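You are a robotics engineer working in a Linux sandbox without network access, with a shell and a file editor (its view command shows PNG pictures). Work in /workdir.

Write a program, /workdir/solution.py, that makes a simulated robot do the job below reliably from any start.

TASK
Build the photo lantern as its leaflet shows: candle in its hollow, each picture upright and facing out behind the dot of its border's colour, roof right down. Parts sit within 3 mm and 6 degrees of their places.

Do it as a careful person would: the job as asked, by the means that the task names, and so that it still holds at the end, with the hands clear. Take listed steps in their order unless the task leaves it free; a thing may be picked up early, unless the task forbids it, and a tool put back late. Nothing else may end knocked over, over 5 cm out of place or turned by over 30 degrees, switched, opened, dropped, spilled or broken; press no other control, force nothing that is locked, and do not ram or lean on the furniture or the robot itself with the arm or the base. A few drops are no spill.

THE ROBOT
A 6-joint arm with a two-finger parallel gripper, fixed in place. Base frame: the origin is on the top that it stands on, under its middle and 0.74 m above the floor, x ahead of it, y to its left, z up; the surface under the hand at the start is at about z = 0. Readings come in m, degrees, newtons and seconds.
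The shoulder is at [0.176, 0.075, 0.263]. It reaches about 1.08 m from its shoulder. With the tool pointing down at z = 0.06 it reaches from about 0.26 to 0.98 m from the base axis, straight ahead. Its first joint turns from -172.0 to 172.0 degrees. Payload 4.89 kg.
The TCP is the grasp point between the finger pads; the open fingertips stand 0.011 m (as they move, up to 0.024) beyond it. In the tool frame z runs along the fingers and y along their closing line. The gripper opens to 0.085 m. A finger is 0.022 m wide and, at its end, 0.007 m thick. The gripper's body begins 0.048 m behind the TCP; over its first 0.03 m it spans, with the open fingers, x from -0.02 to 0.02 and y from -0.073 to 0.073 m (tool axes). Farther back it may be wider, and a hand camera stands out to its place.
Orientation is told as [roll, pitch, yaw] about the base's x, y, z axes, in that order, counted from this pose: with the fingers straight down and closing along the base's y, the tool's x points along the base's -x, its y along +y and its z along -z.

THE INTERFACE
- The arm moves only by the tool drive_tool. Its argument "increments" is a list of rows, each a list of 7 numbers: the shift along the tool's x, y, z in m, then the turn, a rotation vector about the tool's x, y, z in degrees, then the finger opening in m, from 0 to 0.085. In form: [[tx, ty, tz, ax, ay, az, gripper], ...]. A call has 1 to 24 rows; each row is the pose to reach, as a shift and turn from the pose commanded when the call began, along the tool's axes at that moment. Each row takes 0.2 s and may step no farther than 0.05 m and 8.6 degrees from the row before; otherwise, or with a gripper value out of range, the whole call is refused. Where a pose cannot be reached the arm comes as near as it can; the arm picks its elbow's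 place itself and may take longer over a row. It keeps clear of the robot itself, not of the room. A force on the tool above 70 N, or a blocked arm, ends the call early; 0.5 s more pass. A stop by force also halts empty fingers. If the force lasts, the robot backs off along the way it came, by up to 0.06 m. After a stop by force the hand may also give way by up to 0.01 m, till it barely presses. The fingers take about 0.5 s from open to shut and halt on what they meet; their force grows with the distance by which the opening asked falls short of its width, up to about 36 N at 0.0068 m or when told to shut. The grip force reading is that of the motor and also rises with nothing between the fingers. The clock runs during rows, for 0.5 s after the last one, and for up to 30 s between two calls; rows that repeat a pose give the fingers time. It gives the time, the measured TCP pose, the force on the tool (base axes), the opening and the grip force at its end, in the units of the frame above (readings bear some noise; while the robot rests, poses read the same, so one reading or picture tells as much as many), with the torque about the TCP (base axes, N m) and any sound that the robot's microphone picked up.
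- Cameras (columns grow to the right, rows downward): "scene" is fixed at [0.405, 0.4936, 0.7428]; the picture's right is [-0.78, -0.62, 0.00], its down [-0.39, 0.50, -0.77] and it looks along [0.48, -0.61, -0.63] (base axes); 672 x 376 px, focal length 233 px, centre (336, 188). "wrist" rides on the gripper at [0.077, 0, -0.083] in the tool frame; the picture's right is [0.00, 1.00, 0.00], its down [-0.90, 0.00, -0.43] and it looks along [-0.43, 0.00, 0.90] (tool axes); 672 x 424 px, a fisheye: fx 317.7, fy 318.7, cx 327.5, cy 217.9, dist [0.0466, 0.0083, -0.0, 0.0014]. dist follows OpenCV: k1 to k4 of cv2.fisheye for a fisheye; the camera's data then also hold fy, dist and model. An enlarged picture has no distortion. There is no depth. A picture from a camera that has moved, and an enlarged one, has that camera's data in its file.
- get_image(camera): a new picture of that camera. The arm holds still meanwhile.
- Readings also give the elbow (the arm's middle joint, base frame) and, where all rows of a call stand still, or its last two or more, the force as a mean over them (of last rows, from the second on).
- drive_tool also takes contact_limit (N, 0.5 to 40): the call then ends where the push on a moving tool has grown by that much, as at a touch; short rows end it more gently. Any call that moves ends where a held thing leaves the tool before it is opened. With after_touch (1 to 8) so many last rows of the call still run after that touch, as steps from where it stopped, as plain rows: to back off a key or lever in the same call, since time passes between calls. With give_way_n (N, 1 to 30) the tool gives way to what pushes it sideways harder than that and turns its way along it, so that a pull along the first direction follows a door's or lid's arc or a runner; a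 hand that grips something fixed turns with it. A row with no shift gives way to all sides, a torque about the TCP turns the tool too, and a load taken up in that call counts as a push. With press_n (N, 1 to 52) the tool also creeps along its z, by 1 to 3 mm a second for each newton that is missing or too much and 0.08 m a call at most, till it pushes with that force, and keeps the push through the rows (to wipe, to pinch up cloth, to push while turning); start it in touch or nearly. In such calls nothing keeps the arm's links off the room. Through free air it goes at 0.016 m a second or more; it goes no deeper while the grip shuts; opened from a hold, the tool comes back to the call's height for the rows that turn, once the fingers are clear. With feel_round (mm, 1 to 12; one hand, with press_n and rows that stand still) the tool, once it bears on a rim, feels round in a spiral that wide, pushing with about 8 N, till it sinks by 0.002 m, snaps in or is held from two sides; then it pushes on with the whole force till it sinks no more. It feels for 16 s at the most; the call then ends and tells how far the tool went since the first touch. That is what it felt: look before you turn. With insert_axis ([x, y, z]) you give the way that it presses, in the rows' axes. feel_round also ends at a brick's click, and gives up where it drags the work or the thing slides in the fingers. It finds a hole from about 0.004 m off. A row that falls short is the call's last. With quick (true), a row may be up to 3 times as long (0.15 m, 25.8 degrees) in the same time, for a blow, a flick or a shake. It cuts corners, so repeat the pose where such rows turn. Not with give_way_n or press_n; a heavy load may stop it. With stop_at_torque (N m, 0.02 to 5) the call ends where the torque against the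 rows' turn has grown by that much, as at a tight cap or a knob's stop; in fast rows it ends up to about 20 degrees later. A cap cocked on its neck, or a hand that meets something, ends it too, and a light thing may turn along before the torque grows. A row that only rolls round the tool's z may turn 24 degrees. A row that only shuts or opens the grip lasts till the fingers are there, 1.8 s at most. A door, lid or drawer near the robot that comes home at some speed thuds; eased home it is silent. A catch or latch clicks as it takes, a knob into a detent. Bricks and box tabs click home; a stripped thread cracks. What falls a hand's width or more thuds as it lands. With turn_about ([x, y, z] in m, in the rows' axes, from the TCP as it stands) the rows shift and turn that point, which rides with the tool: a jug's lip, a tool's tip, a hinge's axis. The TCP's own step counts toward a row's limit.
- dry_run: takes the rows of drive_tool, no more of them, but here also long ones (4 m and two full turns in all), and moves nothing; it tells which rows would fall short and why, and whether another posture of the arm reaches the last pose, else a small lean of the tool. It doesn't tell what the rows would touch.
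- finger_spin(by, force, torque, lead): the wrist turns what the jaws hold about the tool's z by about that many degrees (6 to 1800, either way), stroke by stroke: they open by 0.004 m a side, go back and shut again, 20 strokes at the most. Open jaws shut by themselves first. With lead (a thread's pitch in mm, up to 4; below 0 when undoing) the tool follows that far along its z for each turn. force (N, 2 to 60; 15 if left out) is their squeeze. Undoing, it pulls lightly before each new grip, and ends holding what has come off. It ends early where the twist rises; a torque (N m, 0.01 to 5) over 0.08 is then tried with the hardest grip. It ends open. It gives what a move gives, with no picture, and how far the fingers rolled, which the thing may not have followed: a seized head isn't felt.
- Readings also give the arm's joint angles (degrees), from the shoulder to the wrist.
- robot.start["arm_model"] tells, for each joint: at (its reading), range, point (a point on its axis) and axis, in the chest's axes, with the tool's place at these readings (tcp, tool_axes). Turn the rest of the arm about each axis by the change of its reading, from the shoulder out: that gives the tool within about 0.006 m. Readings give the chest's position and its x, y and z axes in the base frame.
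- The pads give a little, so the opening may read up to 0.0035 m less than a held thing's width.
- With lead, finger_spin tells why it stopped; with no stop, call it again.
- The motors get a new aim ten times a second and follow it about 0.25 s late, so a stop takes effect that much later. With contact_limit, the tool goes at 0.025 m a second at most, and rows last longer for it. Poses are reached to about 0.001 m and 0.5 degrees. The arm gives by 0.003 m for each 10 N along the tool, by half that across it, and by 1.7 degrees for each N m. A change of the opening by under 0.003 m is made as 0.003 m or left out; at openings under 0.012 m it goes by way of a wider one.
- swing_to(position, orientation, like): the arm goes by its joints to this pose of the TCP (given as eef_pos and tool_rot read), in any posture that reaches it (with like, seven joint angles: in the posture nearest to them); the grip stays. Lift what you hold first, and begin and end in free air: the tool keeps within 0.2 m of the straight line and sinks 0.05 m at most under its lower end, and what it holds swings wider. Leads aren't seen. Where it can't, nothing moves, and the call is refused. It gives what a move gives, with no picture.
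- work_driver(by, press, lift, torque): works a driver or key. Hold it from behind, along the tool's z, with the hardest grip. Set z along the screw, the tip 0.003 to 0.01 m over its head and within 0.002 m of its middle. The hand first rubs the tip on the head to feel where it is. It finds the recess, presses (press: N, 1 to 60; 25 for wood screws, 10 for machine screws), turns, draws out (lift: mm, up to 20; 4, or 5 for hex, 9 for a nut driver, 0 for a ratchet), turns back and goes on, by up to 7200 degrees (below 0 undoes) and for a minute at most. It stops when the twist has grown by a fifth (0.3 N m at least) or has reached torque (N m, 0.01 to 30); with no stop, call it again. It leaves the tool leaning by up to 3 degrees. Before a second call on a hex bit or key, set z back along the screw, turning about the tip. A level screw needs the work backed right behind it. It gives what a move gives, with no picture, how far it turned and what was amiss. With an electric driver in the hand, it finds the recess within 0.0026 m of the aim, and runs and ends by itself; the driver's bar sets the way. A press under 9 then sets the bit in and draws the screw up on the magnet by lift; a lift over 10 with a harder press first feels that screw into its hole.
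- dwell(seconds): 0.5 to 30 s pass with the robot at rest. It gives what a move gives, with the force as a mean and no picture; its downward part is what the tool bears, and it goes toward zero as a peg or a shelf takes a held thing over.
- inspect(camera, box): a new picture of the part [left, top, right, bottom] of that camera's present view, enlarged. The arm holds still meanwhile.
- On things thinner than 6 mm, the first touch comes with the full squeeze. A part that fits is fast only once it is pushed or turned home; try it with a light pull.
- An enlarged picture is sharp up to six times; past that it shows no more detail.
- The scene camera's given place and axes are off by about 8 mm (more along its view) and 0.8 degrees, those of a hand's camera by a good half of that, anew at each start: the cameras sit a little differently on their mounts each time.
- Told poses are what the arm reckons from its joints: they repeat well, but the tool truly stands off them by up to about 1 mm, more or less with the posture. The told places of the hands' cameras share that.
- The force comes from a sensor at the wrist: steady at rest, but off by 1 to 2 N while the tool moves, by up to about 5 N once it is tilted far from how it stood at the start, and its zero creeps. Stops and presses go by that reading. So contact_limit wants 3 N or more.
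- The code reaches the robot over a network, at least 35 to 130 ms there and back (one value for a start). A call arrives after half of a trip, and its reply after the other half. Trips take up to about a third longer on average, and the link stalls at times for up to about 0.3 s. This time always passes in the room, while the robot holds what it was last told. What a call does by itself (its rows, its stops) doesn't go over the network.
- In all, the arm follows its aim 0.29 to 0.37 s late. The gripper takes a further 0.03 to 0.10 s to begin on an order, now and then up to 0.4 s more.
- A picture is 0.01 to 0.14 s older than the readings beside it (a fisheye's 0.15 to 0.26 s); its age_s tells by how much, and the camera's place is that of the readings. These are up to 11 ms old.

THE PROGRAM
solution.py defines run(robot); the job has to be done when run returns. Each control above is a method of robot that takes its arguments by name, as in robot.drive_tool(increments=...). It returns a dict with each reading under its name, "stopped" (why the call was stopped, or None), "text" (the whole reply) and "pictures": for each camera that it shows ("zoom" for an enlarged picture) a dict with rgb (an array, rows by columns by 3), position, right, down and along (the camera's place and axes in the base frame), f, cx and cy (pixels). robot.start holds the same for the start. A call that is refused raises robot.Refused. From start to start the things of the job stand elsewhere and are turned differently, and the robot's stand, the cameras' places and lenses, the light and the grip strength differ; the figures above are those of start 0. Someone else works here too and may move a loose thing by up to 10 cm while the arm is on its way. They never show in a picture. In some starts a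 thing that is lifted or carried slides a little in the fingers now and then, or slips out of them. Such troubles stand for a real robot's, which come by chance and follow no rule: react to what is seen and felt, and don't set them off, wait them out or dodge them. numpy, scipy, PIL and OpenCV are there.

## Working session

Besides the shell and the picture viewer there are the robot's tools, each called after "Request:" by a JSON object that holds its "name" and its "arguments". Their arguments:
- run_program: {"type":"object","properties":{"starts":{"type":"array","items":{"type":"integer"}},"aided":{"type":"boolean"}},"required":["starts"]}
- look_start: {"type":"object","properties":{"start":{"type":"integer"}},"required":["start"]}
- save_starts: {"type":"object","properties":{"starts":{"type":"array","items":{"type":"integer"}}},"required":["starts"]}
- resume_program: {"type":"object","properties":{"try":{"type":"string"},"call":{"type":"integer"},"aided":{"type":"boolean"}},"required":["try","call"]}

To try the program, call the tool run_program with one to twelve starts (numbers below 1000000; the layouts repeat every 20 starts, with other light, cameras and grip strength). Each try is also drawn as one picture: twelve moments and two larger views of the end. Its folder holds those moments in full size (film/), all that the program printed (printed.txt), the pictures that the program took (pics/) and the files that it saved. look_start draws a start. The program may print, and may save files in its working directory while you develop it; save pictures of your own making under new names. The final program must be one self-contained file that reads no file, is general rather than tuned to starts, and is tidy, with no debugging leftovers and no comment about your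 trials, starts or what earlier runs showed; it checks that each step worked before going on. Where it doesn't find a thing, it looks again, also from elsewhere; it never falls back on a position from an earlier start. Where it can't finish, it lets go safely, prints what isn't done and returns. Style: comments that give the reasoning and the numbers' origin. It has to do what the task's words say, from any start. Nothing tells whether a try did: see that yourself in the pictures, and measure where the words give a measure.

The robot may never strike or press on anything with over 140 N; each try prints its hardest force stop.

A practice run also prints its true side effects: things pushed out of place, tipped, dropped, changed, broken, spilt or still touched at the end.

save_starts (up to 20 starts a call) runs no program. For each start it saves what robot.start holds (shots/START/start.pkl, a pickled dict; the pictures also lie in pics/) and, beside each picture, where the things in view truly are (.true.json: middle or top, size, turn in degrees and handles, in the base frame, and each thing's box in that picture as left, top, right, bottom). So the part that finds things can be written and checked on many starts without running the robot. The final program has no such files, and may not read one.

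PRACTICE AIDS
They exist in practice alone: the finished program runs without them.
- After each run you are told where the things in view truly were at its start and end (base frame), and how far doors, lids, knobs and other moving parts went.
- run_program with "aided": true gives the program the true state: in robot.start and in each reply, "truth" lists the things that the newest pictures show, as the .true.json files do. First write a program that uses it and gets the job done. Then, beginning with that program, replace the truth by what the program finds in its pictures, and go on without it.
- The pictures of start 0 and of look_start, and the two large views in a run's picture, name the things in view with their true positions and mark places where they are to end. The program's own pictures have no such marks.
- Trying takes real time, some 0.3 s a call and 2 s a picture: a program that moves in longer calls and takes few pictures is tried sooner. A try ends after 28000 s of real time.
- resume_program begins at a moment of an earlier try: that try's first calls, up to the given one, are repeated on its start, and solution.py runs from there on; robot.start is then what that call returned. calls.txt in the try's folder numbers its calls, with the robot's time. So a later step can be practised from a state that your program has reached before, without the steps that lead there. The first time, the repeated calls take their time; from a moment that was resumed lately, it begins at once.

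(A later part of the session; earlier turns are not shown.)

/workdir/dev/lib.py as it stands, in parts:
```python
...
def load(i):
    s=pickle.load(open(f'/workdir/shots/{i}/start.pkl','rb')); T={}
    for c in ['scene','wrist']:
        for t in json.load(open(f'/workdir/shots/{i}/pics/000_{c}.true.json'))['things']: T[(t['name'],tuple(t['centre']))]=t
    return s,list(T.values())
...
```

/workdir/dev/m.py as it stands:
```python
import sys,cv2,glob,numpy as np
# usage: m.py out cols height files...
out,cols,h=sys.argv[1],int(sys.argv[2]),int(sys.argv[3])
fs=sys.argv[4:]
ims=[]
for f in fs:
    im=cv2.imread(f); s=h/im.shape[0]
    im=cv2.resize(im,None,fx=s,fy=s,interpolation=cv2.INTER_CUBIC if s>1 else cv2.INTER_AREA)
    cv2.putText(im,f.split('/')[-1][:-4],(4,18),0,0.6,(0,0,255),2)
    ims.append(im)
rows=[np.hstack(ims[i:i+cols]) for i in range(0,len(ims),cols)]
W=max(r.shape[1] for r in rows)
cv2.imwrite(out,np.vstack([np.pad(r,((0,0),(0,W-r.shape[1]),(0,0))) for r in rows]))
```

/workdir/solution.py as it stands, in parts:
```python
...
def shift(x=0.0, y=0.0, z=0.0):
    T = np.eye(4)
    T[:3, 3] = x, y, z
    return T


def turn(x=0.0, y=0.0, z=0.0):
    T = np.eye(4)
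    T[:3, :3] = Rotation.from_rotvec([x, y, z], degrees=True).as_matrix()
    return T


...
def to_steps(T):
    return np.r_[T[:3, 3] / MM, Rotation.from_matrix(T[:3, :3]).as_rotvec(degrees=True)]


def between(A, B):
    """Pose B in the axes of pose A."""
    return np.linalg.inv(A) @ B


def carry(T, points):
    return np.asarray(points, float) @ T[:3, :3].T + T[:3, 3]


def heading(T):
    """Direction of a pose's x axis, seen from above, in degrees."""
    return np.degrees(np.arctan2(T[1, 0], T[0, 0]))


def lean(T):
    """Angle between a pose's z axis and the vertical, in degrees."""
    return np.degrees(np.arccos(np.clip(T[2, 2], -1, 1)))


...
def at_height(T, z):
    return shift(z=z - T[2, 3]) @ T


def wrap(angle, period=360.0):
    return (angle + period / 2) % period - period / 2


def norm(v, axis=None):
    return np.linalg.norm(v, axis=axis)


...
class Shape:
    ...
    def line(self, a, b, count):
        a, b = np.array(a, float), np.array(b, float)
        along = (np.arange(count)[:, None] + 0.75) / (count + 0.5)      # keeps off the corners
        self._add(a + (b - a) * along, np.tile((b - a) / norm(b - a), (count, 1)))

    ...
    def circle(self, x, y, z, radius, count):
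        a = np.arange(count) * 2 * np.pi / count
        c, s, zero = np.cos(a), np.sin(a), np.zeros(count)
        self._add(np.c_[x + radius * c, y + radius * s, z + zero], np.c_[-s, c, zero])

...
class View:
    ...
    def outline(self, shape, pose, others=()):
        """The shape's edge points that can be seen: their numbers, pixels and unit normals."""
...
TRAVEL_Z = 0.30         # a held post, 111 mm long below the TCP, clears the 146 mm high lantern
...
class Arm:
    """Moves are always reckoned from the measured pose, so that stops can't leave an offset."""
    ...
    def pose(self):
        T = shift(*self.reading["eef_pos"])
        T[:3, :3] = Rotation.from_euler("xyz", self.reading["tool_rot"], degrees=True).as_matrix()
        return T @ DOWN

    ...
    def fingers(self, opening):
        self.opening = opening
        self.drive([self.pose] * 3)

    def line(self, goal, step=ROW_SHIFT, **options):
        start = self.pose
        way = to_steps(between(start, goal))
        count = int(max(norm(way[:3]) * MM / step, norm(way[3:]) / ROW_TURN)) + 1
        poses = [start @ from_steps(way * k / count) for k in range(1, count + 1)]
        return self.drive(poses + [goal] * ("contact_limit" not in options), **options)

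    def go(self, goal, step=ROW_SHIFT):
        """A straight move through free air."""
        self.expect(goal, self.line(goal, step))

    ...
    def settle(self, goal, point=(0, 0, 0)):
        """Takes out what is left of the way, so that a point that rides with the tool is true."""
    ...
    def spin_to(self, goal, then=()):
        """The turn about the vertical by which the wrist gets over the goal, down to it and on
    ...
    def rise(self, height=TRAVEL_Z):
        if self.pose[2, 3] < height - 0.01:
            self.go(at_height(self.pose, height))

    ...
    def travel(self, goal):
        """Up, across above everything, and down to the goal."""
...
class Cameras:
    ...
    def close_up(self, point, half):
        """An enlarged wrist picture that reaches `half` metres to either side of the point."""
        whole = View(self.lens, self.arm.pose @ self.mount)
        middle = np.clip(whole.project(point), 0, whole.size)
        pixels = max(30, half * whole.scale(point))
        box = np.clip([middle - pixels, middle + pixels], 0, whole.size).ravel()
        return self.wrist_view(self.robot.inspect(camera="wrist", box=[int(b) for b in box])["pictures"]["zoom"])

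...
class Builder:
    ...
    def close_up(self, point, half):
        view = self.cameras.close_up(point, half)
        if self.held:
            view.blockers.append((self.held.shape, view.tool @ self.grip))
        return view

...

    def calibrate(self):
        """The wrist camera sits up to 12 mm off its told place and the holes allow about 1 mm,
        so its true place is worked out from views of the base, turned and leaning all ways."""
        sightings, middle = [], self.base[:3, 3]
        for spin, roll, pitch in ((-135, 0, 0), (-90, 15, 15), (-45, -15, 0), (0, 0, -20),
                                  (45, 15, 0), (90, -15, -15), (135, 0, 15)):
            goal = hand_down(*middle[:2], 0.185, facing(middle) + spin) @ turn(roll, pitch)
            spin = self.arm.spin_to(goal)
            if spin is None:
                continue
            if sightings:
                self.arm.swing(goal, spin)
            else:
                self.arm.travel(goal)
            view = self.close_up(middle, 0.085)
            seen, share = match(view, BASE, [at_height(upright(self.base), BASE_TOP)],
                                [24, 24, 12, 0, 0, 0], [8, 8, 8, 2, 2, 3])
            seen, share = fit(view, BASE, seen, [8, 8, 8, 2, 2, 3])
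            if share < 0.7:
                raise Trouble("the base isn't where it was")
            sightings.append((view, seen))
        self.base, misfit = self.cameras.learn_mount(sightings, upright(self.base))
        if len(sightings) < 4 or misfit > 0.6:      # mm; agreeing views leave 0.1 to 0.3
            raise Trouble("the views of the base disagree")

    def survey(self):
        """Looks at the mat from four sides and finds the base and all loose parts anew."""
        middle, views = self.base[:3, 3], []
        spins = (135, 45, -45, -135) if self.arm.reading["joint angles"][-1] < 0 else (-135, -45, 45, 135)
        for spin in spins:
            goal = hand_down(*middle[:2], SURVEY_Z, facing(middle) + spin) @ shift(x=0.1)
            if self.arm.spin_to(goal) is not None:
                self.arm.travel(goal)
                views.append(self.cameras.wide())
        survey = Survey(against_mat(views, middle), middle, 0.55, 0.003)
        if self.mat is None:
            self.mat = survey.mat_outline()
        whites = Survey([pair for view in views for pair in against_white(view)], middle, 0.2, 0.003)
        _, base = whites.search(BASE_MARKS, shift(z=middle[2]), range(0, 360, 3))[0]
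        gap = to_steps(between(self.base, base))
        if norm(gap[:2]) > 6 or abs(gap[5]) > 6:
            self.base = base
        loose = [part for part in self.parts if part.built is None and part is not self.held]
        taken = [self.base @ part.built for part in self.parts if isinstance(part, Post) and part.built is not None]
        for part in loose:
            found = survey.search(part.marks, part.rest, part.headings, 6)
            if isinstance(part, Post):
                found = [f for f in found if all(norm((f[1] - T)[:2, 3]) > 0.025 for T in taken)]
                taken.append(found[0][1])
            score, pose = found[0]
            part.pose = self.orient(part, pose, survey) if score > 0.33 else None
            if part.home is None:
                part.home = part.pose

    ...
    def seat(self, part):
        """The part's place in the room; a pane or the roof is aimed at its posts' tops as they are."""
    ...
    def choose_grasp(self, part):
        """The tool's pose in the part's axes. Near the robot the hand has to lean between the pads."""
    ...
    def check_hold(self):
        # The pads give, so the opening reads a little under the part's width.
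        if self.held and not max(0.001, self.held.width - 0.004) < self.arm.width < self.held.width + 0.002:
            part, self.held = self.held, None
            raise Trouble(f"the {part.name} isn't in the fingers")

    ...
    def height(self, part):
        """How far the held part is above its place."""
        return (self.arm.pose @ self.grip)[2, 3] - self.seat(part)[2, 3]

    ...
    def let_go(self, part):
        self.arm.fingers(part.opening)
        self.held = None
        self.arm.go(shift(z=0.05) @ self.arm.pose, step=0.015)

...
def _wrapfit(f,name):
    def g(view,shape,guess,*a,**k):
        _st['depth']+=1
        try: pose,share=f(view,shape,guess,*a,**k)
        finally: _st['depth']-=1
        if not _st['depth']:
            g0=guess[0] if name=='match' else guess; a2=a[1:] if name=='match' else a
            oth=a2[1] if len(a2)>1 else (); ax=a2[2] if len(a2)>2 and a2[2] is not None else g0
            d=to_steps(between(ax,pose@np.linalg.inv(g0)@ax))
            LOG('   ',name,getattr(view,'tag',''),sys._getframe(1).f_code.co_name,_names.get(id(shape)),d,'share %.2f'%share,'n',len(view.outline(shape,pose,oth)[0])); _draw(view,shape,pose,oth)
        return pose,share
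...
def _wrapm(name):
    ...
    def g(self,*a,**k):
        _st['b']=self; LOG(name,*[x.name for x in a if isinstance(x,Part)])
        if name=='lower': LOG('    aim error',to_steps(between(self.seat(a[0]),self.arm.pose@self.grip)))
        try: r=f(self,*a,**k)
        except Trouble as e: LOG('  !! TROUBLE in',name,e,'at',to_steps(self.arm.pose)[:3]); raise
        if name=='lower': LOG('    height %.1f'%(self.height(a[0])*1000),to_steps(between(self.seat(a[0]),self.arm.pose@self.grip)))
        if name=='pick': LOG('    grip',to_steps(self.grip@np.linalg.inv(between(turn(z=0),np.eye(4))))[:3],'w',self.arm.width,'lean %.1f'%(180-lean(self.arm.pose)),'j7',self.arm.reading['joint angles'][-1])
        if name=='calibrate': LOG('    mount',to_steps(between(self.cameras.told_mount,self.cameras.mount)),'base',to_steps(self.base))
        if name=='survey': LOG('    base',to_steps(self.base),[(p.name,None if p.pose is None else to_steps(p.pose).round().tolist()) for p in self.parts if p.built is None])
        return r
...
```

```bash
cd /workdir/runs; for d in 018_start0 018_start1; do echo == $d; sed -n '/pick blue pane/,$p' $d/log.txt | cut -c1-170; done
```

```text
== 018_start0
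 219.4 pick blue pane
 227.4     match 045 locate PANE [ 8.88 -1.29  0.06 -1.39  0.06 -4.99] share 0.87 n 55
 229.3     match 046 locate PANE [-0.75 -0.56 -0.   -0.41 -0.   -0.08] share 0.53 n 89
 235.0       drive pick {'contact_limit': 6} left [ 0.82  0.18 -0.01 -0.   -0.29 -0.04] F [-0.9, 0.0, 0.2] w 0.028  []
 239.3     grip [-0.73 -0.2  97.98] w 0.0024 lean 1.8 j7 69.2
 239.3 place blue pane
 244.0     match 047 locate_held PANE [-5.18 -0.04 -7.05 -0.27 -1.26 -0.2 ] share 0.81 n 70
 244.0     match 048 locate_base BASE [ 0.12 -0.08 -0.37  0.01  0.    0.  ] share 1.00 n 127
 245.9     match 049 locate_held PANE [ 2.69 -0.43 12.8  -0.42 -3.99  0.19] share 0.88 n 68
 245.9     match 049 locate_base BASE [ 0.25  0.26  0.11  0.01 -0.    0.02] share 1.00 n 134
 245.9     fit 049 locate_posts POST [ 0.05 -0.01  0.02  0.11  0.05 -0.04] share 1.00 n 70
 245.9     fit 049 locate_posts POST [ 0.02  0.02 -0.01  0.14  0.01  0.14] share 1.00 n 17
 247.7 lower blue pane
 247.7     aim error [ -0.05   0.07 114.07   0.11   0.04  -0.08]
 250.5       drive lower {'contact_limit': 5} left [-0.06 -0.22 -0.04 -0.    0.   -0.  ] F [0.0, -0.3, 0.3] w 0.0024  []
 254.8       drive lower {'contact_limit': 5} left [-0.06 -0.07 -0.04  0.   -0.3   0.  ] F [-0.7, -0.7, 0.0] w 0.0024  []
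 256.8       drive lower {'contact_limit': 5} left [-0.07 -0.59  3.07 -0.    0.1  -0.  ] F [-1.3, -0.7, 0.4] w 0.0024 stopped in row 6: the force on the tool changed by a
 256.8     height -1.9 [ 0.21 -0.85 -1.94  0.11 -0.16 -0.08]
 256.8 let_go blue pane
 259.9 check blue pane
 261.3     match 050 locate_base BASE [-1.1   0.01  0.77  0.    0.01 -0.04] share 1.00 n 111
 261.3     fit 050 check PANE [ 0.    1.21  0.37  0.6   0.   -0.17] share 0.71 n 41
 261.3     fit 050 locate_posts POST [-0.06 -0.26 -0.02  0.03  0.24 -0.12] share 0.97 n 159
 261.3     fit 050 locate_posts POST [-0.08 -0.06  0.04  0.    0.21 -0.22] share 0.95 n 109
 261.3     fit 050 locate_posts POST [ 0.06 -0.05  0.    0.14  0.29  0.11] share 0.91 n 156
 261.3     fit 050 locate_posts POST [0.04 0.04 0.   0.02 0.33 0.12] share 0.86 n 170
 261.3 pick orange pane
 265.1     match 051 locate PANE [-1.14 -0.76  0.22 -0.37  0.01 -0.31] share 0.91 n 55
 267.0     match 052 locate PANE [-0.09 -2.29  0.31 -1.27  0.03  0.11] share 0.82 n 74
 271.6       drive pick {'contact_limit': 6} left [0.18 0.37 0.51 0.17 0.05 0.21] F [0.0, 0.3, 0.6] w 0.028  []
 275.1     grip [ 0.19  0.01 98.6 ] w 0.0024 lean 1.8 j7 87.3
 275.1 place orange pane
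 280.4     match 053 locate_held PANE [-2.15  0.22  5.06 -0.03  0.45 -0.38] share 0.85 n 71
 280.4     match 054 locate_base BASE [ 0.81 -0.33 -0.67 -0.    0.01 -0.03] share 0.99 n 126
 282.4     match 055 locate_held PANE [ 1.01 -0.05 -2.42 -0.04 -0.32 -0.12] share 0.83 n 71
 282.4     match 055 locate_base BASE [ 0.09  0.15  0.18 -0.    0.01  0.03] share 0.99 n 128
 282.4     fit 055 locate_posts POST [-0.01  0.07  0.01 -0.21 -0.16  0.15] share 0.91 n 58
 282.4     fit 055 locate_posts POST [-0.03  0.03 -0.01 -0.24 -0.19 -0.01] share 0.97 n 30
 286.3 lower orange pane
 286.3     aim error [ -0.5    0.03 113.71   0.1   -0.07  -0.02]
 289.3       drive lower {'contact_limit': 5} left [ 0.14  0.   -0.39  0.    0.1   0.  ] F [0.2, 0.8, 0.4] w 0.0024  []
 293.5       drive lower {'contact_limit': 5} left [ 0.49  0.09 -0.09 -0.   -0.1  -0.  ] F [-0.1, 0.7, 0.2] w 0.0024  []
 295.5       drive lower {'contact_limit': 5} left [ 0.24 -0.49  2.5   0.    0.1   0.  ] F [-0.1, 0.0, 0.0] w 0.0024 stopped in row 6: the force on the tool changed by as
 295.5     height -2.5 [-1.54 -0.36 -2.49  0.1   0.03 -0.02]
 300.0     match 056 locate_held PANE [ 4.92  0.04  1.69 -0.06  6.04 -0.39] share 0.54 n 78
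 300.0     match 056 locate_base BASE [-0.04 -0.06  0.05  0.    0.    0.  ] share 0.91 n 125
 300.0     fit 056 locate_posts POST [ 0.04  0.05 -0.   -0.71 -0.13 -1.07] share 0.18 n 44
 300.0     fit 056 locate_posts POST [ 0.37 -0.01  0.   -0.07  0.67  0.27] share 0.62 n 91
 302.9 lower orange pane
 302.9     aim error [  0.3    0.17 114.43   0.06   0.09  -0.17]
 305.7       drive lower {'contact_limit': 5} left [-0.16 -0.01 -0.15 -0.    0.1  -0.  ] F [-0.5, -0.1, 0.2] w 0.0024  []
 310.0       drive lower {'contact_limit': 5} left [-0.19  0.42 -0.25 -0.   -0.1  -0.  ] F [-0.5, -0.2, 0.2] w 0.0024  []
 311.8       drive lower {'contact_limit': 5} left [ 0.1  -0.15  3.44 -0.    0.    0.  ] F [-0.2, 0.3, 0.8] w 0.0024 stopped in row 6: the force on the tool changed by as
 311.8     height -1.6 [ 0.88  0.42 -1.57  0.06  0.09 -0.17]
 311.8 let_go orange pane
 314.9 check orange pane
 316.4     match 057 locate_base BASE [ 0.07  0.09 -0.27  0.    0.   -0.04] share 0.96 n 110
 316.4     fit 057 check PANE [ 0.    0.12  0.05  0.18  0.03 -0.84] share 0.40 n 40
 316.4   !! TROUBLE in check the orange pane isn't in its place at [480.3   8.8 260.1]
== 018_start1
 233.0 pick blue pane
 240.6     match 045 locate PANE [ 1.35  3.02 -0.19 -0.01 -0.01  0.02] share 0.90 n 40
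 242.6     match 046 locate PANE [ 0.01 -1.93  0.2  -0.87  0.   -0.21] share 0.53 n 89
 249.6       drive pick {'contact_limit': 6} left [ 0.12  0.09  0.29  0.03 -0.2   0.19] F [0.5, -0.7, 0.2] w 0.0281  []
 253.0     grip [-0.05 -0.88 98.48] w 0.0024 lean 0.7 j7 82.5
 253.0 place blue pane
 263.2     match 047 locate_held PANE [-0.17  0.06 -0.05 -0.45 -0.17 -0.16] share 0.82 n 72
 263.2     match 048 locate_base BASE [ 0.26  0.15 -0.11 -0.   -0.01 -0.05] share 1.00 n 133
 265.1     match 049 locate_held PANE [ 0.03 -0.07 -0.09 -0.06 -0.01  0.12] share 0.77 n 71
 265.1     match 049 locate_base BASE [ 0.21 -0.28  0.26 -0.   -0.01  0.04] share 1.00 n 131
 265.1     fit 049 locate_posts POST [-0.01 -0.1  -0.02 -0.14 -0.12 -0.12] share 0.83 n 59
 265.1     fit 049 locate_posts POST [ 0.01 -0.09 -0.   -0.13 -0.07 -0.62] share 1.00 n 29
 270.1 lower blue pane
 270.1     aim error [  0.01   0.54 114.28  -0.18  -0.13  -0.07]
 273.0       drive lower {'contact_limit': 5} left [-0.42 -0.28  0.18  0.   -0.   -0.  ] F [0.1, -0.5, 0.0] w 0.0024  []
 277.3       drive lower {'contact_limit': 5} left [ 0.67  0.09 -0.12 -0.1  -0.    0.  ] F [0.3, -1.0, 0.4] w 0.0024  []
 278.9       drive lower {'contact_limit': 5} left [-0.22  0.07  5.08  0.    0.1  -0.  ] F [0.6, -0.5, 0.6] w 0.0024 stopped in row 6: the force on the tool changed by as
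 278.9     height 0.1 [-0.22  0.59  0.08 -0.08 -0.03 -0.07]
 278.9 let_go blue pane
 282.1 check blue pane
 283.7     match 050 locate_base BASE [-0.44 -0.2  -0.23 -0.   -0.    0.01] share 0.98 n 96
 283.7     fit 050 check PANE [ 0.    0.6   0.12  0.1   0.04 -0.46] share 0.70 n 40
 283.7     fit 050 locate_posts POST [ 0.44  0.2  -0.03 -0.03  0.09 -0.06] share 0.91 n 169
 283.7     fit 050 locate_posts POST [ 0.03  0.33  0.02 -0.11 -0.01  1.29] share 0.97 n 115
 283.7     fit 050 locate_posts POST [-0.01 -0.01 -0.01 -0.16 -0.1   0.15] share 0.96 n 163
 283.7     fit 050 locate_posts POST [ 0.05 -0.01 -0.   -0.05 -0.12  0.02] share 0.85 n 170
 283.7 pick orange pane
 288.4     match 051 locate PANE [-0.43 -0.14 -0.03  0.43 -0.    0.02] share 0.78 n 40
 290.3     match 052 locate PANE [2.19 0.82 0.02 0.41 0.   0.06] share 0.55 n 89
 295.2       drive pick {'contact_limit': 6} left [ 0.19  0.08 -0.49  0.26  0.2   0.23] F [0.7, -0.4, 0.1] w 0.0281  []
 298.7     grip [ 0.67  2.36 97.9 ] w 0.0024 lean 1.1 j7 -81.2
 298.7 place orange pane
 302.6     match 053 locate_held PANE [ 5.84  0.35  0.56  0.52 -1.77  0.84] share 0.42 n 77
 302.6   !! TROUBLE in place the orange pane can't be made out in the fingers at [ 430.3 -319.7  299.5]
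```

```bash
cd /workdir/runs/018_start0; python3 ../../dev/m.py ../../view/a.png 4 480 v045.jpg v046.jpg v047.jpg v049.jpg v052.jpg v053.jpg v055.jpg v056.jpg ../018_start1/v046.jpg ../018_start1/v051.jpg ../018_start1/v052.jpg ../018_start1/v053.jpg
```

```text
(no output)
```

View /workdir/view/a.png

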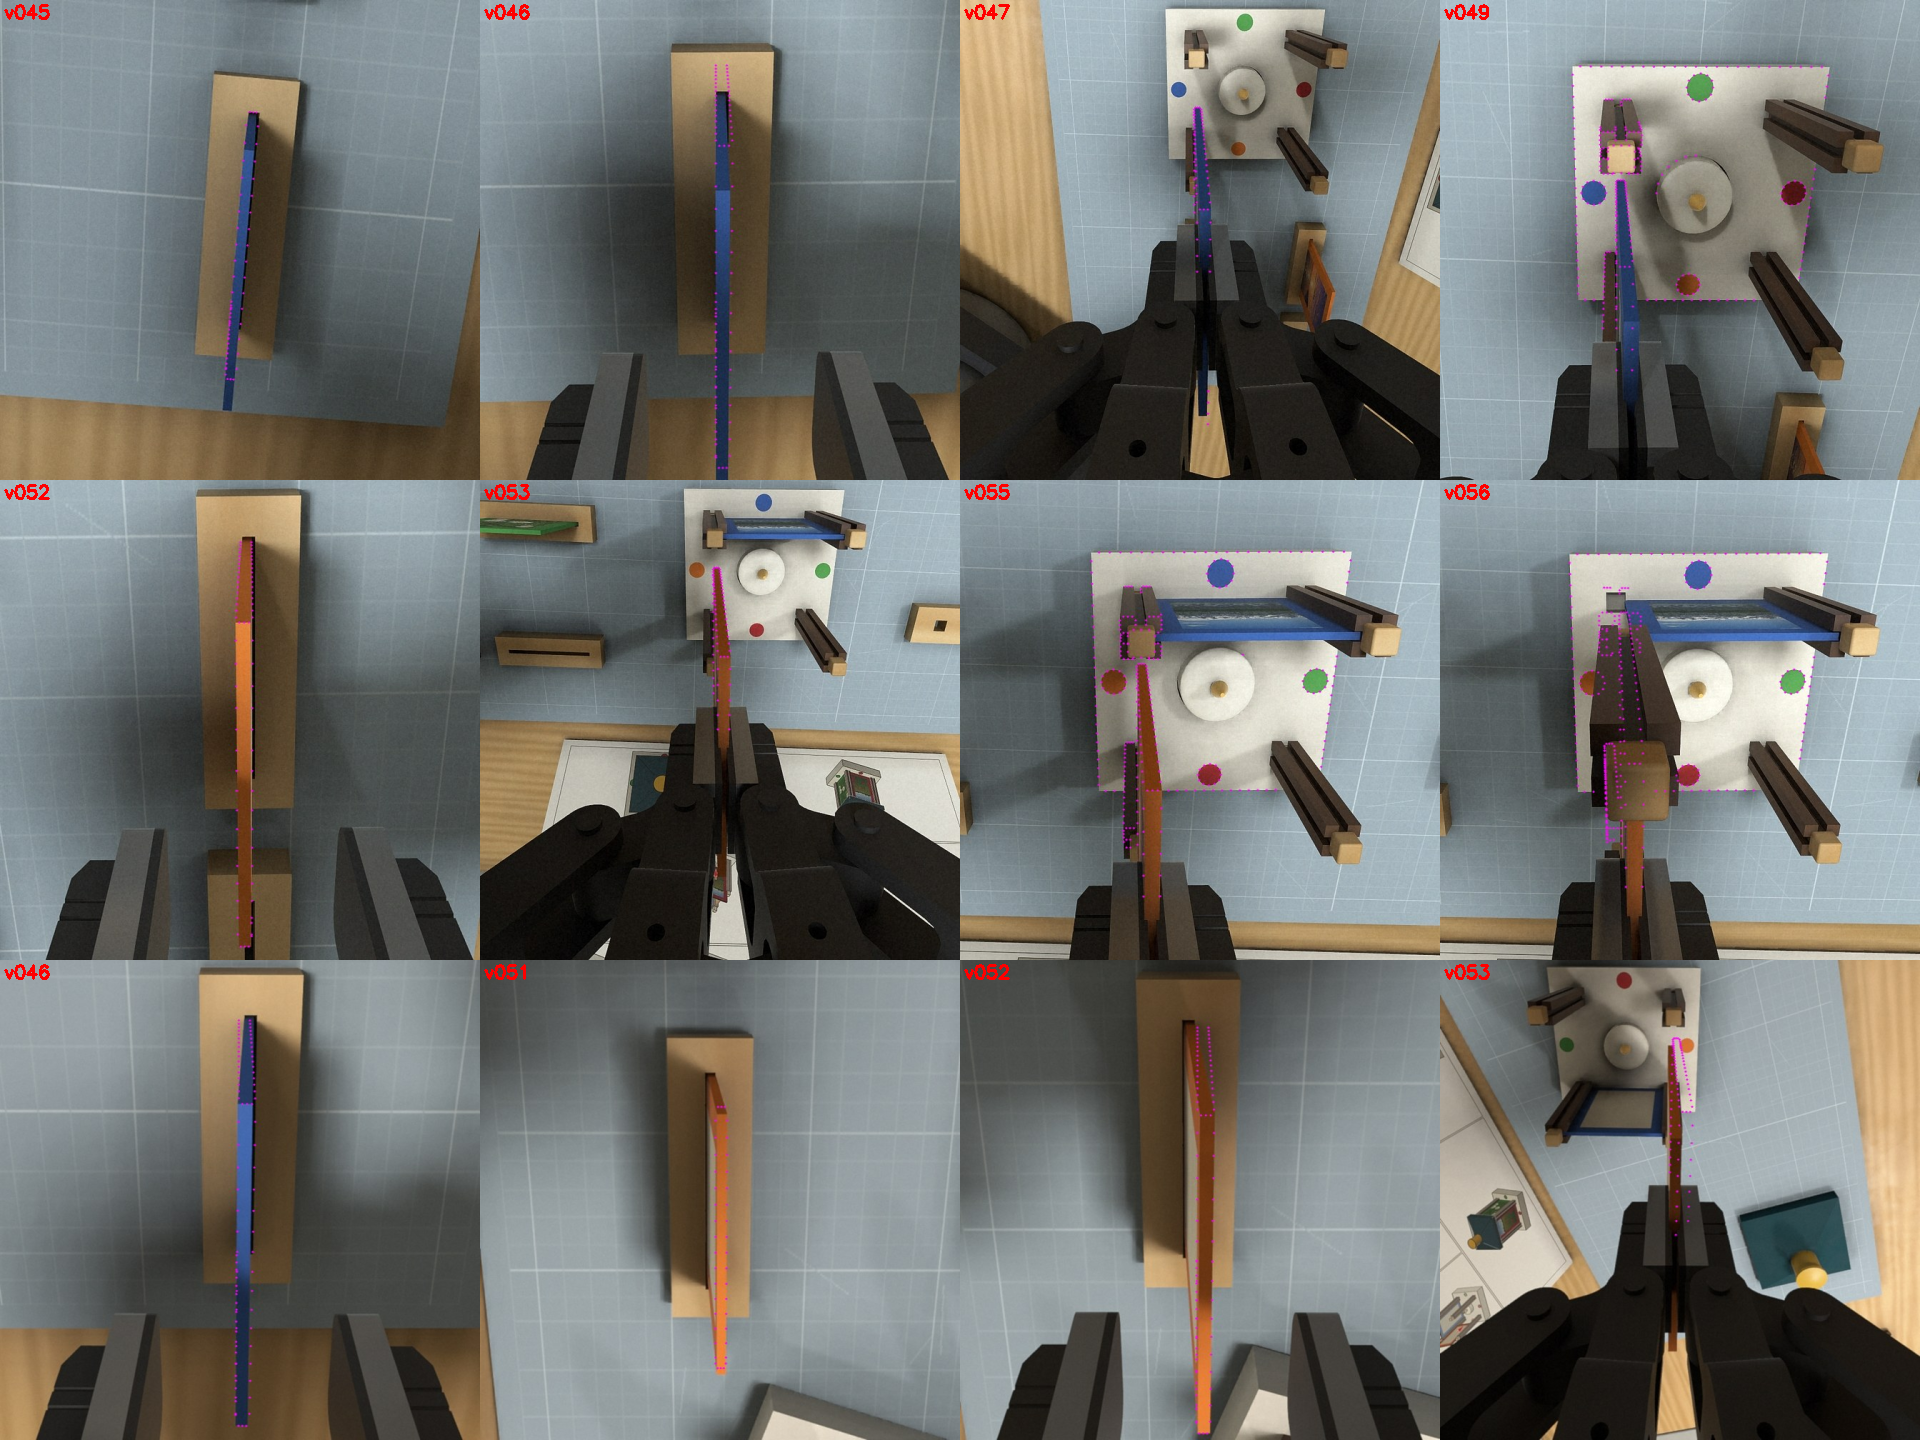

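```bash
cd /workdir; cat dev/truths.py; python3 - <<'E'
import json
t=json.load(open('shots/0/pics/000_scene.true.json'))
print({k:v for k,v in t.items() if k!='things'})
for x in t['things']: print(x)
E
cat dev/x_lib.py | head -40
```

```text
import pickle, numpy as np, json
for i in range(20):
    s=pickle.load(open(f'shots/{i}/start.pkl','rb'))
    T={}
    for c in ['scene','wrist']:
        for t in json.load(open(f'shots/{i}/pics/000_{c}.true.json'))['things']:
            T[(t['name'],tuple(t['centre']))]=t
    print('==',i, s['eef_pos'])
    for t in T.values():
        c=t['centre']
        print('    %-28s'%t['name'],c,'r=%.2f'%np.hypot(c[0],c[1]),t['yaw'],t['tilt'],t['foot_top_z'], {k:v for k,v in t.items() if k not in('name','centre','size','yaw','tilt','foot_top_z','box')} or '')
{'time_s': 0.0}
{'name': 'plaster lantern base', 'centre': [0.48, 0.009, 0.022], 'size': [0.124, 0.124, 0.026], 'yaw': 47.0, 'tilt': 0, 'foot_top_z': [0.009, 0.035], 'box': [386, 248, 436, 291]}
{'name': 'battery candle', 'centre': [0.56, 0.161, 0.027], 'size': [0.038, 0.038, 0.035], 'yaw': -50.0, 'tilt': 0, 'foot_top_z': [0.009, 0.044], 'box': [359, 283, 372, 297]}
{'name': 'grooved post', 'centre': [0.749, 0.213, 0.073], 'size': [0.014, 0.014, 0.122], 'yaw': -135.0, 'tilt': 0, 'foot_top_z': [0.012, 0.134], 'box': [305, 248, 312, 270]}
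{'name': 'grooved post', 'centre': [0.711, 0.175, 0.073], 'size': [0.014, 0.014, 0.122], 'yaw': -135.0, 'tilt': 0, 'foot_top_z': [0.012, 0.134], 'box': [322, 246, 328, 268]}
{'name': 'grooved post', 'centre': [0.672, 0.136, 0.073], 'size': [0.014, 0.014, 0.122], 'yaw': -135.0, 'tilt': 0, 'foot_top_z': [0.012, 0.134], 'box': [339, 244, 344, 266]}
{'name': 'grooved post', 'centre': [0.634, 0.098, 0.073], 'size': [0.014, 0.014, 0.122], 'yaw': -135.0, 'tilt': 0, 'foot_top_z': [0.012, 0.134], 'box': [355, 242, 361, 265]}
{'name': 'lake pane', 'centre': [0.323, -0.268, 0.058], 'size': [0.072, 0.003, 0.098], 'yaw': -135.0, 'tilt': 2, 'foot_top_z': [0.009, 0.108], 'box': [471, 222, 499, 239]}
{'name': 'sunset pane', 'centre': [0.408, -0.183, 0.058], 'size': [0.072, 0.003, 0.098], 'yaw': -135.0, 'tilt': 2, 'foot_top_z': [0.009, 0.108], 'box': [440, 226, 467, 243]}
{'name': 'daisy pane', 'centre': [0.326, -0.101, 0.058], 'size': [0.072, 0.003, 0.098], 'yaw': -135.0, 'tilt': 2, 'foot_top_z': [0.009, 0.108], 'box': [456, 254, 487, 271]}
{'name': 'poppy pane', 'centre': [0.241, -0.186, 0.058], 'size': [0.072, 0.003, 0.098], 'yaw': -135.0, 'tilt': 2, 'foot_top_z': [0.009, 0.108], 'box': [490, 250, 522, 266]}
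{'name': 'lantern roof', 'centre': [0.603, 0.244, 0.043], 'size': [0.108, 0.108, 0.067], 'yaw': -135.0, 'tilt': 0, 'foot_top_z': [0.009, 0.076], 'box': [320, 283, 360, 325]}
{'name': 'photo lantern leaflet', 'centre': [0.701, -0.186, 0.133], 'size': [0.42, 0.193, 0.265], 'yaw': -136.0, 'tilt': 0, 'foot_top_z': [0.0, 0.265], 'box': [330, 149, 436, 233]}
import pickle
np.set_printoptions(suppress=True,linewidth=170,precision=2)
CAM=np.eye(4); CAM[:3,:3]=np.array([[0,1,0],[-.90259,0,-.43051],[-.43051,0,.90259]]).T; CAM[:3,3]=[.077,0,-.0835]
def picpose(p):
    T=np.eye(4); u,_,v=np.linalg.svd(np.array([p['right'],p['down'],p['along']]).T); T[:3,:3]=u@v; T[:3,3]=p['position']; return T
class X:
    def __init__(s,robot):
        s.r=robot; s.last=robot.start; s.cmd=s.tool(); s.g=.085; s.n=0
        s.mount=shift(*np.array([77-2.95,-3.68,-83-3.97])*MM)@turn(-.64,.2,.03)@shift(*-CAM[:3,3])@CAM
    def tool(s):
        T=shift(*s.last['eef_pos']); T[:3,:3]=Rotation.from_euler('xyz',s.last['tool_rot'],degrees=True).as_matrix(); return T@DOWN
    def say(s,t,ref=None):
        l=s.last; ref=s.cmd if ref is None else ref
        print(t,'t%.0f'%l['clock'],to_steps(between(ref,s.tool())),'F',l['force'],'T',l['wrist_torque'],'g',l['grip_width'],(l['stopped'] or '')[:60],[x for x in l['text'].split('\n') if x.split(':')[0] not in l or 'sound' in x][:3])
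    def move(s,T=None,g=None,step=.04,hold=2,**kw):
        T=s.cmd if T is None else T
        if g is not None: s.g=g
        while True:
            d=to_steps(between(s.cmd,T)); n=int(max(1,np.ceil(norm(d[:3])*MM/step-1e-6),np.ceil(norm(d[3:])/8)))
            m=min(n,24-hold); rows=[[*(d[:3]*MM*k/n),*(d[3:]*k/n),s.g] for k in range(1,m+1)]
            if m==n: rows+=[rows[-1]]*hold
            s.last=s.r.drive_tool(increments=[[float(x) for x in r] for r in rows],**kw)
            if s.last['stopped'] or 'press_n' in kw: s.cmd=s.tool(); return
            s.cmd=s.cmd@from_steps(d*m/n)
            if m==n: return
    def look(s,P,half):
        v=View(s.r.start['pictures']['wrist'],s.tool()@s.mount); u=v.project(P); h=max(28,half*v.scale(P))
        box=np.clip(np.r_[u-h,u+h],0,[672,424,672,424])
        p=s.r.inspect(camera='wrist',box=[int(b) for b in box])['pictures']['zoom']
        T=picpose(p)@np.linalg.inv(CAM); T[:3,3]=s.last['eef_pos']
        return View(p,T@s.mount,[(gripper_shape(s.last['grip_width']),T)],T)
    def draw(s,v,items,tag):
        im=cv2.resize(v.rgb[...,::-1].astype(np.uint8),None,fx=1.5,fy=1.5,interpolation=cv2.INTER_CUBIC)
        for sh,T,oth in items:
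            for u in v.outline(sh,T,oth)[1]: cv2.circle(im,tuple(np.int32(((u+.5)*1.5-.5)*16)),18,(0,0,255),-1,cv2.LINE_AA,4)
        s.n+=1; cv2.imwrite('o%02d_%s.png'%(s.n,tag),im)
def thing(robot,name):
    return [t for t in robot.start['truth'] if name in t['name']]
```

```bash
cd /workdir; head -30 runs/018_start0/calls.txt | cut -c1-150; tail -3 runs/018_start0/calls.txt | cut -c1-150; python3 - <<'E'
import pickle
D=pickle.load(open('/workdir/runs/016_start0/data.pkl','rb'))
print(type(D), D.keys() if isinstance(D,dict) else len(D))
for k,v in D.items():
    print(k,type(v), len(v) if hasattr(v,'__len__') else '')
E
cat dev/t8.py dev/e3.py
```

```text
1 0.0 s get_image
2 0.6 s get_image
3 1.2 s dry_run
4 4.0 s drive_tool
5 4.1 s get_image
6 4.7 s inspect
7 5.1 s dry_run
8 5.2 s dry_run
9 9.4 s drive_tool
10 10.9 s drive_tool
11 10.9 s inspect
12 11.3 s dry_run
13 13.9 s drive_tool
14 14.0 s inspect
15 14.4 s dry_run
16 17.2 s drive_tool
17 17.3 s inspect
18 17.7 s dry_run
19 20.4 s drive_tool
20 20.4 s inspect
21 20.9 s dry_run
22 23.6 s drive_tool
23 23.6 s inspect
24 24.0 s dry_run
25 27.1 s drive_tool
26 27.1 s inspect
27 27.6 s dry_run
28 30.5 s drive_tool
29 30.5 s inspect
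30 30.9 s dry_run
257 316.4 s drive_tool
258 316.4 s inspect
259 317.7 s drive_tool
<class 'dict'> dict_keys(['truth', 'hand', 'shots'])
truth <class 'list'> 12
hand <class 'list'> 3
shots <class 'dict'> 8
exec(open('dev/lib.py').read())
M=pickle.load(open('dev/mounts.pkl','rb'))
for D in datas():
    T=D['truth']; b=named(T,'lantern base')[0]; B=shift(*b['centre'][:2],.035)@turn(z=b['yaw'])
    vs=against_mat([unpack(d,M[D['n']]) for d in D['survey']],B[:3,3]); out='%2d'%D['n']
    for n in 'daisy lake sunset poppy'.split():
        t=named(T,n)[0]; P=shift(*t['centre'][:2],.058)@turn(z=t['yaw'])@turn(x=1.8)@shift(z=-.049); out+=' |'
        pts=carry(P,[(x*MM,0,z*MM) for x in range(-20,21,5) for z in range(30,81,5)])
        for v,tone in vs:
            side=(v.eye-pts.mean(0))@P[:3,1]/norm(v.eye-pts.mean(0)); ok=v.shows(pts)
            if abs(side)>.15 and ok.mean()>.5: out+=' %+.1f:%.2f'%(side,likeness(sample(tone.astype(np.float32),v.project(pts[ok])),'plain').mean())
    print(out)
def run(robot):
    A=Arm(robot); A.log=lambda tag='':None
    A.move([0.48,-0.2,0.36]); A.move([0.48,0,0.2],down(47),hold=2)
    p0=A.p.copy()
    def show(t): print(t,'meas(tool mm)',np.round(down(47).T@(A.meas()[0]-p0)*1000,2),A.last['tool_rot'],'t',A.last['clock'],A.last['stopped'])
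    show('start')
    for k in range(1,7):
        q=p0+down(47)@np.array([k*0.0003,0,0])
        A.last=robot.swing_to(position=list(q),orientation=[0,0,47+k*0.1]); show('swing %.1f'%(k*.3))
    print(A.last['text'])
    A.p=q; A.R=down(47.6)
    A.move(hold=2); show('still')
    A.move(A.p+[0,0,-.01],hold=2); show('down')
    A.move(A.p+[0,0,.01],hold=2); show('up')
    A.move(p0,down(47),hold=2); show('home')
    for k in range(1,7):
        A.move(p0+down(47)@np.array([k*0.0003,0,0]),contact_limit=10); show('cl %.1f'%(k*.3))
    A.move(p0,down(47),hold=2); show('home')
    for k in range(1,7):
        A.move(p0+down(47)@np.array([k*0.0003,0,0]),give_way_n=10); show('gw %.1f'%(k*.3))
    A.move(p0,down(47),hold=2); show('home')
    for k in range(1,7):
        A.move(p0+[0,0,.01],down(47),hold=0); A.move(p0+down(47)@np.array([k*0.0003,0,0]),hold=2); show('updown %.1f'%(k*.3))
    A.move(p0,down(47),hold=2); show('home')
    for k in range(1,7):
        A.move(p0,down(57),hold=0); A.move(p0+down(47)@np.array([k*0.0003,0,0]),down(47),hold=2); show('rot %.1f'%(k*.3))
    A.move(p0,down(47),hold=2); show('home')
    for k in range(1,7):
        A.move(p0,down(47+k*.15),hold=2); show('yaw %.2f'%(k*.15))
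    A.move(p0,down(47),hold=2); show('home')
    for k in range(1,7):
        A.move(p0,down(47,k*.15),hold=2); show('tilt %.2f'%(k*.15))
    A.move(p0,down(47),hold=2); show('home')
    for k in range(1,12):
        A.move(p0-[0,0,k*.005],hold=0); show('dn')
```

```bash
cd /workdir; df -h . | tail -1; du -sh runs/018_start0 runs/018_start0/pics; ls runs/018_start0/pics | head -8
cat > dev/debug.py <<'E'

# ======== development hooks ========
import pickle,sys,traceback,base64
np.set_printoptions(suppress=True,linewidth=200,precision=2)
_log=open('log.txt','w'); _st=dict(n=0,b=None,clock=0,depth=0,calls=0,truth=None,last={})
def LOG(*a): print('%6.1f'%_st['clock'],*a,file=_log); _log.flush()
_names={id(v):k for k,v in list(globals().items()) if isinstance(v,Shape)}
_ims={}
def _draw(view,shape,pose,others):
    if not hasattr(view,'tag'): view.tag='x'
    im=_ims.setdefault(view.tag,view.rgb[...,::-1].astype(np.uint8).copy())
    for u in view.outline(shape,pose,others)[1]: cv2.circle(im,tuple(np.int32(u*16)),14,(255,0,255),-1,cv2.LINE_AA,4)
    cv2.imwrite('v%s.jpg'%view.tag,im,[cv2.IMWRITE_JPEG_QUALITY,85])
_TN={'candle':'candle','post':'post','blue':'lake','orange':'sunset','green':'daisy','red':'poppy','roof':'roof'}
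def _truth_held():
    b=_st['b']; T=_st['truth']
    if not(T and b and b.held and b.grip is not None): return
    c=[t for t in T if _TN[b.held.name.split()[0]] in t['name']]
    if not c: return
    t=min(c,key=lambda t:norm(np.array(t['centre'])-b.arm.pose[:3,3])); h={'candle':.0175,'post':.05,'roof':.0335}.get(b.held.name.split()[0],.049)
    P=b.arm.pose@b.grip; d=(np.array(t['centre'])-carry(P,[0,0,h]))@b.arm.pose[:3,:3]*1000
    LOG('       TRUTH held %s: centre in tool'%b.held.name,(np.array(t['centre'])-b.arm.pose[:3,3])@b.arm.pose[:3,:3]*1000,'minus belief',d,'tilt',t['tilt'],'(belief %.1f)'%lean(P),'dyaw %.1f'%wrap(t['yaw']-heading(P),90))
class _Proxy:
    def __init__(s,r): s._r=r; s.start=r.start; s.Refused=r.Refused
    def __getattr__(s,n):
        f=getattr(s._r,n)
        def g(**k):
            r=f(**k); _st['calls']+=1
            if 'clock' in r: _st['clock']=r['clock']
            if r.get('truth') and r.get('pictures'):
                _st['truth']=r['truth']
                for t in r['truth']:
                    if 'post' in t['name'] or 'pane' in t['name']: continue
                    o=_st['last'].get(t['name']); _st['last'][t['name']]=t; b=_st['b']
                    if o and norm(np.subtract(o['centre'],t['centre']))>.003 and not(b and b.held and _TN[b.held.name.split()[0]] in t['name']): LOG('       TRUTH moved',t['name'],o['centre'],o['yaw'],'->',t['centre'],t['yaw'],t['tilt'])
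            return r
        return g
_wv=Cameras.wrist_view
def wv(self,p):
    v=_wv(self,p); _st['n']+=1; v.tag='%03d'%_st['n']; _ims.clear(); b=_st['b']
    cv2.imwrite('v%s.jpg'%v.tag,p['rgb'][...,::-1],[cv2.IMWRITE_JPEG_QUALITY,85])
    pickle.dump(dict(jpg=cv2.imencode('.jpg',p['rgb'],[cv2.IMWRITE_JPEG_QUALITY,97,cv2.IMWRITE_JPEG_SAMPLING_FACTOR,cv2.IMWRITE_JPEG_SAMPLING_FACTOR_444])[1],tool=v.tool,focal=v.focal,centre=v.centre,dist=v.dist,width=self.arm.width,mount=self.mount,truth=_st['truth'],state=b and _state(b),by=[sys._getframe(k).f_code.co_name for k in range(1,5)]),open('v%s.pkl'%v.tag,'wb')); _truth_held(); return v
Cameras.wrist_view=wv
def _wrapfit(f,name):
    def g(view,shape,guess,*a,**k):
        _st['depth']+=1
        try: pose,share=f(view,shape,guess,*a,**k)
        finally: _st['depth']-=1
        if not _st['depth']:
            g0=guess[0] if name=='match' else guess; a2=a[1:] if name=='match' else a
            oth=a2[1] if len(a2)>1 else (); ax=a2[2] if len(a2)>2 and a2[2] is not None else g0
            d=to_steps(between(ax,pose@np.linalg.inv(g0)@ax))
            LOG('   ',name,getattr(view,'tag',''),sys._getframe(1).f_code.co_name,_names.get(id(shape)),d,'share %.2f'%share,'n',len(view.outline(shape,pose,oth)[0])); _draw(view,shape,pose,oth)
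        return pose,share
    return g
fit=_wrapfit(fit,'fit'); match=_wrapfit(match,'match')
_drive=Arm.drive
def drive(self,poses,**o):
    r=_drive(self,poses,**o); l=self.reading
    extra=[x for x in l['text'].split('\n') if 'sound' in x or 'heard' in x or 'went' in x]
    if r or o or extra: LOG('      drive',sys._getframe(2).f_code.co_name,o,'left',to_steps(between(self.pose,poses[-1])),'F',l['force'],'w',l['grip_width'],(r or '')[:110].replace('the force on the tool changed by as much as was asked','touch').split('; the com')[0],extra)
    return r
Arm.drive=drive
_SIMPLE=(np.ndarray,int,float,str,bool,type(None),np.floating)
def _state(b):
    keep=lambda o:{k:v for k,v in o.__dict__.items() if isinstance(v,_SIMPLE)}
    return dict(builder=keep(b),cameras=keep(b.cameras),arm=keep(b.arm),parts=[keep(p) for p in b.parts],held=b.parts.index(b.held) if b.held else None,lens={k:(v if k!='rgb' else np.zeros(v.shape[:2]+(0,),np.uint8)) for k,v in b.cameras.lens.items()})
def _wrapm(name):
    f=getattr(Builder,name,None)
    if f is None: return
    def g(self,*a,**k):
        _st['b']=self; LOG(name,*[x.name for x in a if isinstance(x,Part)],'(call %d)'%_st['calls'] if name in('install','regroup') else '')
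        if name in('install','regroup'): pickle.dump(_state(self),open('state%d.pkl'%_st['calls'],'wb'))
        if name=='lower': LOG('    aim error',to_steps(between(self.seat(a[0]),self.arm.pose@self.grip)))
        try: r=f(self,*a,**k)
        except Trouble as e: LOG('  !! TROUBLE in',name,e,'at',to_steps(self.arm.pose)[:3]); raise
        if name=='lower': LOG('    height %.1f'%(self.height(a[0])*1000),to_steps(between(self.seat(a[0]),self.arm.pose@self.grip)))
        if name=='pick': LOG('    grip',to_steps(self.grip)[:3],'w',self.arm.width,'lean %.1f'%(180-lean(self.arm.pose)),'j7',self.arm.reading['joint angles'][-1])
        if name=='calibrate': LOG('    mount',to_steps(between(self.cameras.told_mount,self.cameras.mount)),'base',to_steps(self.base))
        if name=='survey': LOG('    base',to_steps(self.base),[(p.name,None if p.pose is None else to_steps(p.pose).round().astype(int).tolist()) for p in self.parts if p.built is None])
        return r
    setattr(Builder,name,g)
for _n in 'find_base calibrate survey install pick place lower let_go check regroup put_down press_home'.split(): _wrapm(_n)
_RESUME=None
#RESUME#
_run=run
def run(robot):
    robot=_Proxy(robot)
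    if _RESUME:
        S=pickle.loads(base64.b64decode(_RESUME[1])); _st['calls']=_RESUME[0]; robot.start=dict(robot._r.dwell(seconds=0.5),pictures=dict(wrist=S['lens'])); _st['calls']+=1
        def prepare(b):
            b.__dict__.update(S['builder']); b.cameras.__dict__.update(S['cameras']); b.arm.__dict__.update(S['arm'])
            for p,d in zip(b.parts,S['parts']): p.__dict__.update(d)
            b.held=None if S['held'] is None else b.parts[S['held']]; _st['b']=b
        Builder.prepare=prepare
    globals().get('experiment',_run)(robot)
E
cat > dev/mk.sh <<'E'
#!/bin/bash
# mk.sh [final] | [x file] [resume rundir call]
cd /workdir; cat src/[1-8]*.py > solution.py
if [ "$1" != final ]; then
  cat dev/debug.py >> solution.py
  if [ "$1" = x ]; then cat $2 >> solution.py; shift; shift; fi
  if [ "$1" = resume ]; then python3 - $2 $3 <<'P'
import sys,base64
s=open('solution.py').read()
open('solution.py','w').write(s.replace('#RESUME#','_RESUME=(%s,%r)'%(sys.argv[2],base64.b64encode(open('runs/%s/state%s.pkl'%tuple(sys.argv[1:]),'rb').read()))))
P
  fi
fi
python3 -c "import ast;ast.parse(open('solution.py').read())"; wc -l solution.py
E
cat > dev/x1.py <<'E'
def experiment(robot):
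    b=Builder(robot); b.prepare(); arm=b.arm
    for part in [p for p in b.parts if isinstance(p,Pane)]:
      try:
        LOG('PANE',part.name)
        for p in b.parts:
            if isinstance(p,Post): p.built=p.seat
        grasp=b.choose_grasp(part); arm.opening=part.opening
        for p in b.parts:
            if isinstance(p,Post): p.built=None
        for side in (1,-1):
            g=at_height(part.pose@grasp@shift(y=0.12*side),TRAVEL_Z)
            if arm.spin_to(g) is not None:
                arm.travel(g); b.close_up(carry(part.pose,[0,0,.05]),.075)
        t=[t for t in _st['truth'] if _TN[part.name.split()[0]] in t['name']][0]
        P=shift(*t['centre'][:2],.058)@turn(z=t['yaw'])
        if abs(wrap(heading(P)-heading(part.pose)))>90: P=P@turn(z=180)
        part.pose=P@shift(z=-.049); tool=part.pose@grasp
        arm.travel(shift(z=.05)@tool); b.close_up(carry(part.pose,[0,0,.06]),.06)
        arm.line(tool,step=.005,contact_limit=6); arm.settle(tool); arm.fingers(0)
        b.held,b.grip=part,between(arm.pose,part.pose); home=arm.pose
        b.close_up(carry(arm.pose@b.grip,[0,0,.06]),.07)
        arm.go(shift(z=.025)@arm.pose,step=.006)
        b.close_up(carry(arm.pose@b.grip,[0,0,.06]),.07)
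        for z in (.3,.255):
            g=at_height(b.base@part.seat@np.linalg.inv(b.grip),z)
            if z==.3: arm.travel(g)
            else: arm.go(g)
            b.close_up(carry(arm.pose@b.grip,[0,0,.06]),.07); b.check_hold()
        arm.travel(shift(z=.03)@home); b.close_up(carry(arm.pose@b.grip,[0,0,.06]),.07); b.check_hold()
        arm.settle(shift(z=.03)@home)
        arm.line(shift(z=-.003)@home,step=.003,contact_limit=5); LOG('back',to_steps(between(home,arm.pose)))
        b.let_go(part)
      except Trouble as e:
        LOG('!!',e); b.held=None; arm.fingers(.03); arm.rise()
E
dev/mk.sh x dev/x1.py
```

```text
/dev/vda        252G  2.2G   79G   3% /
47M	runs/018_start0
000_scene.json
000_scene.png
000_wrist.json
000_wrist.png
001_scene.json
001_scene.png
002_wrist.json
002_wrist.png
1289 solution.py
```

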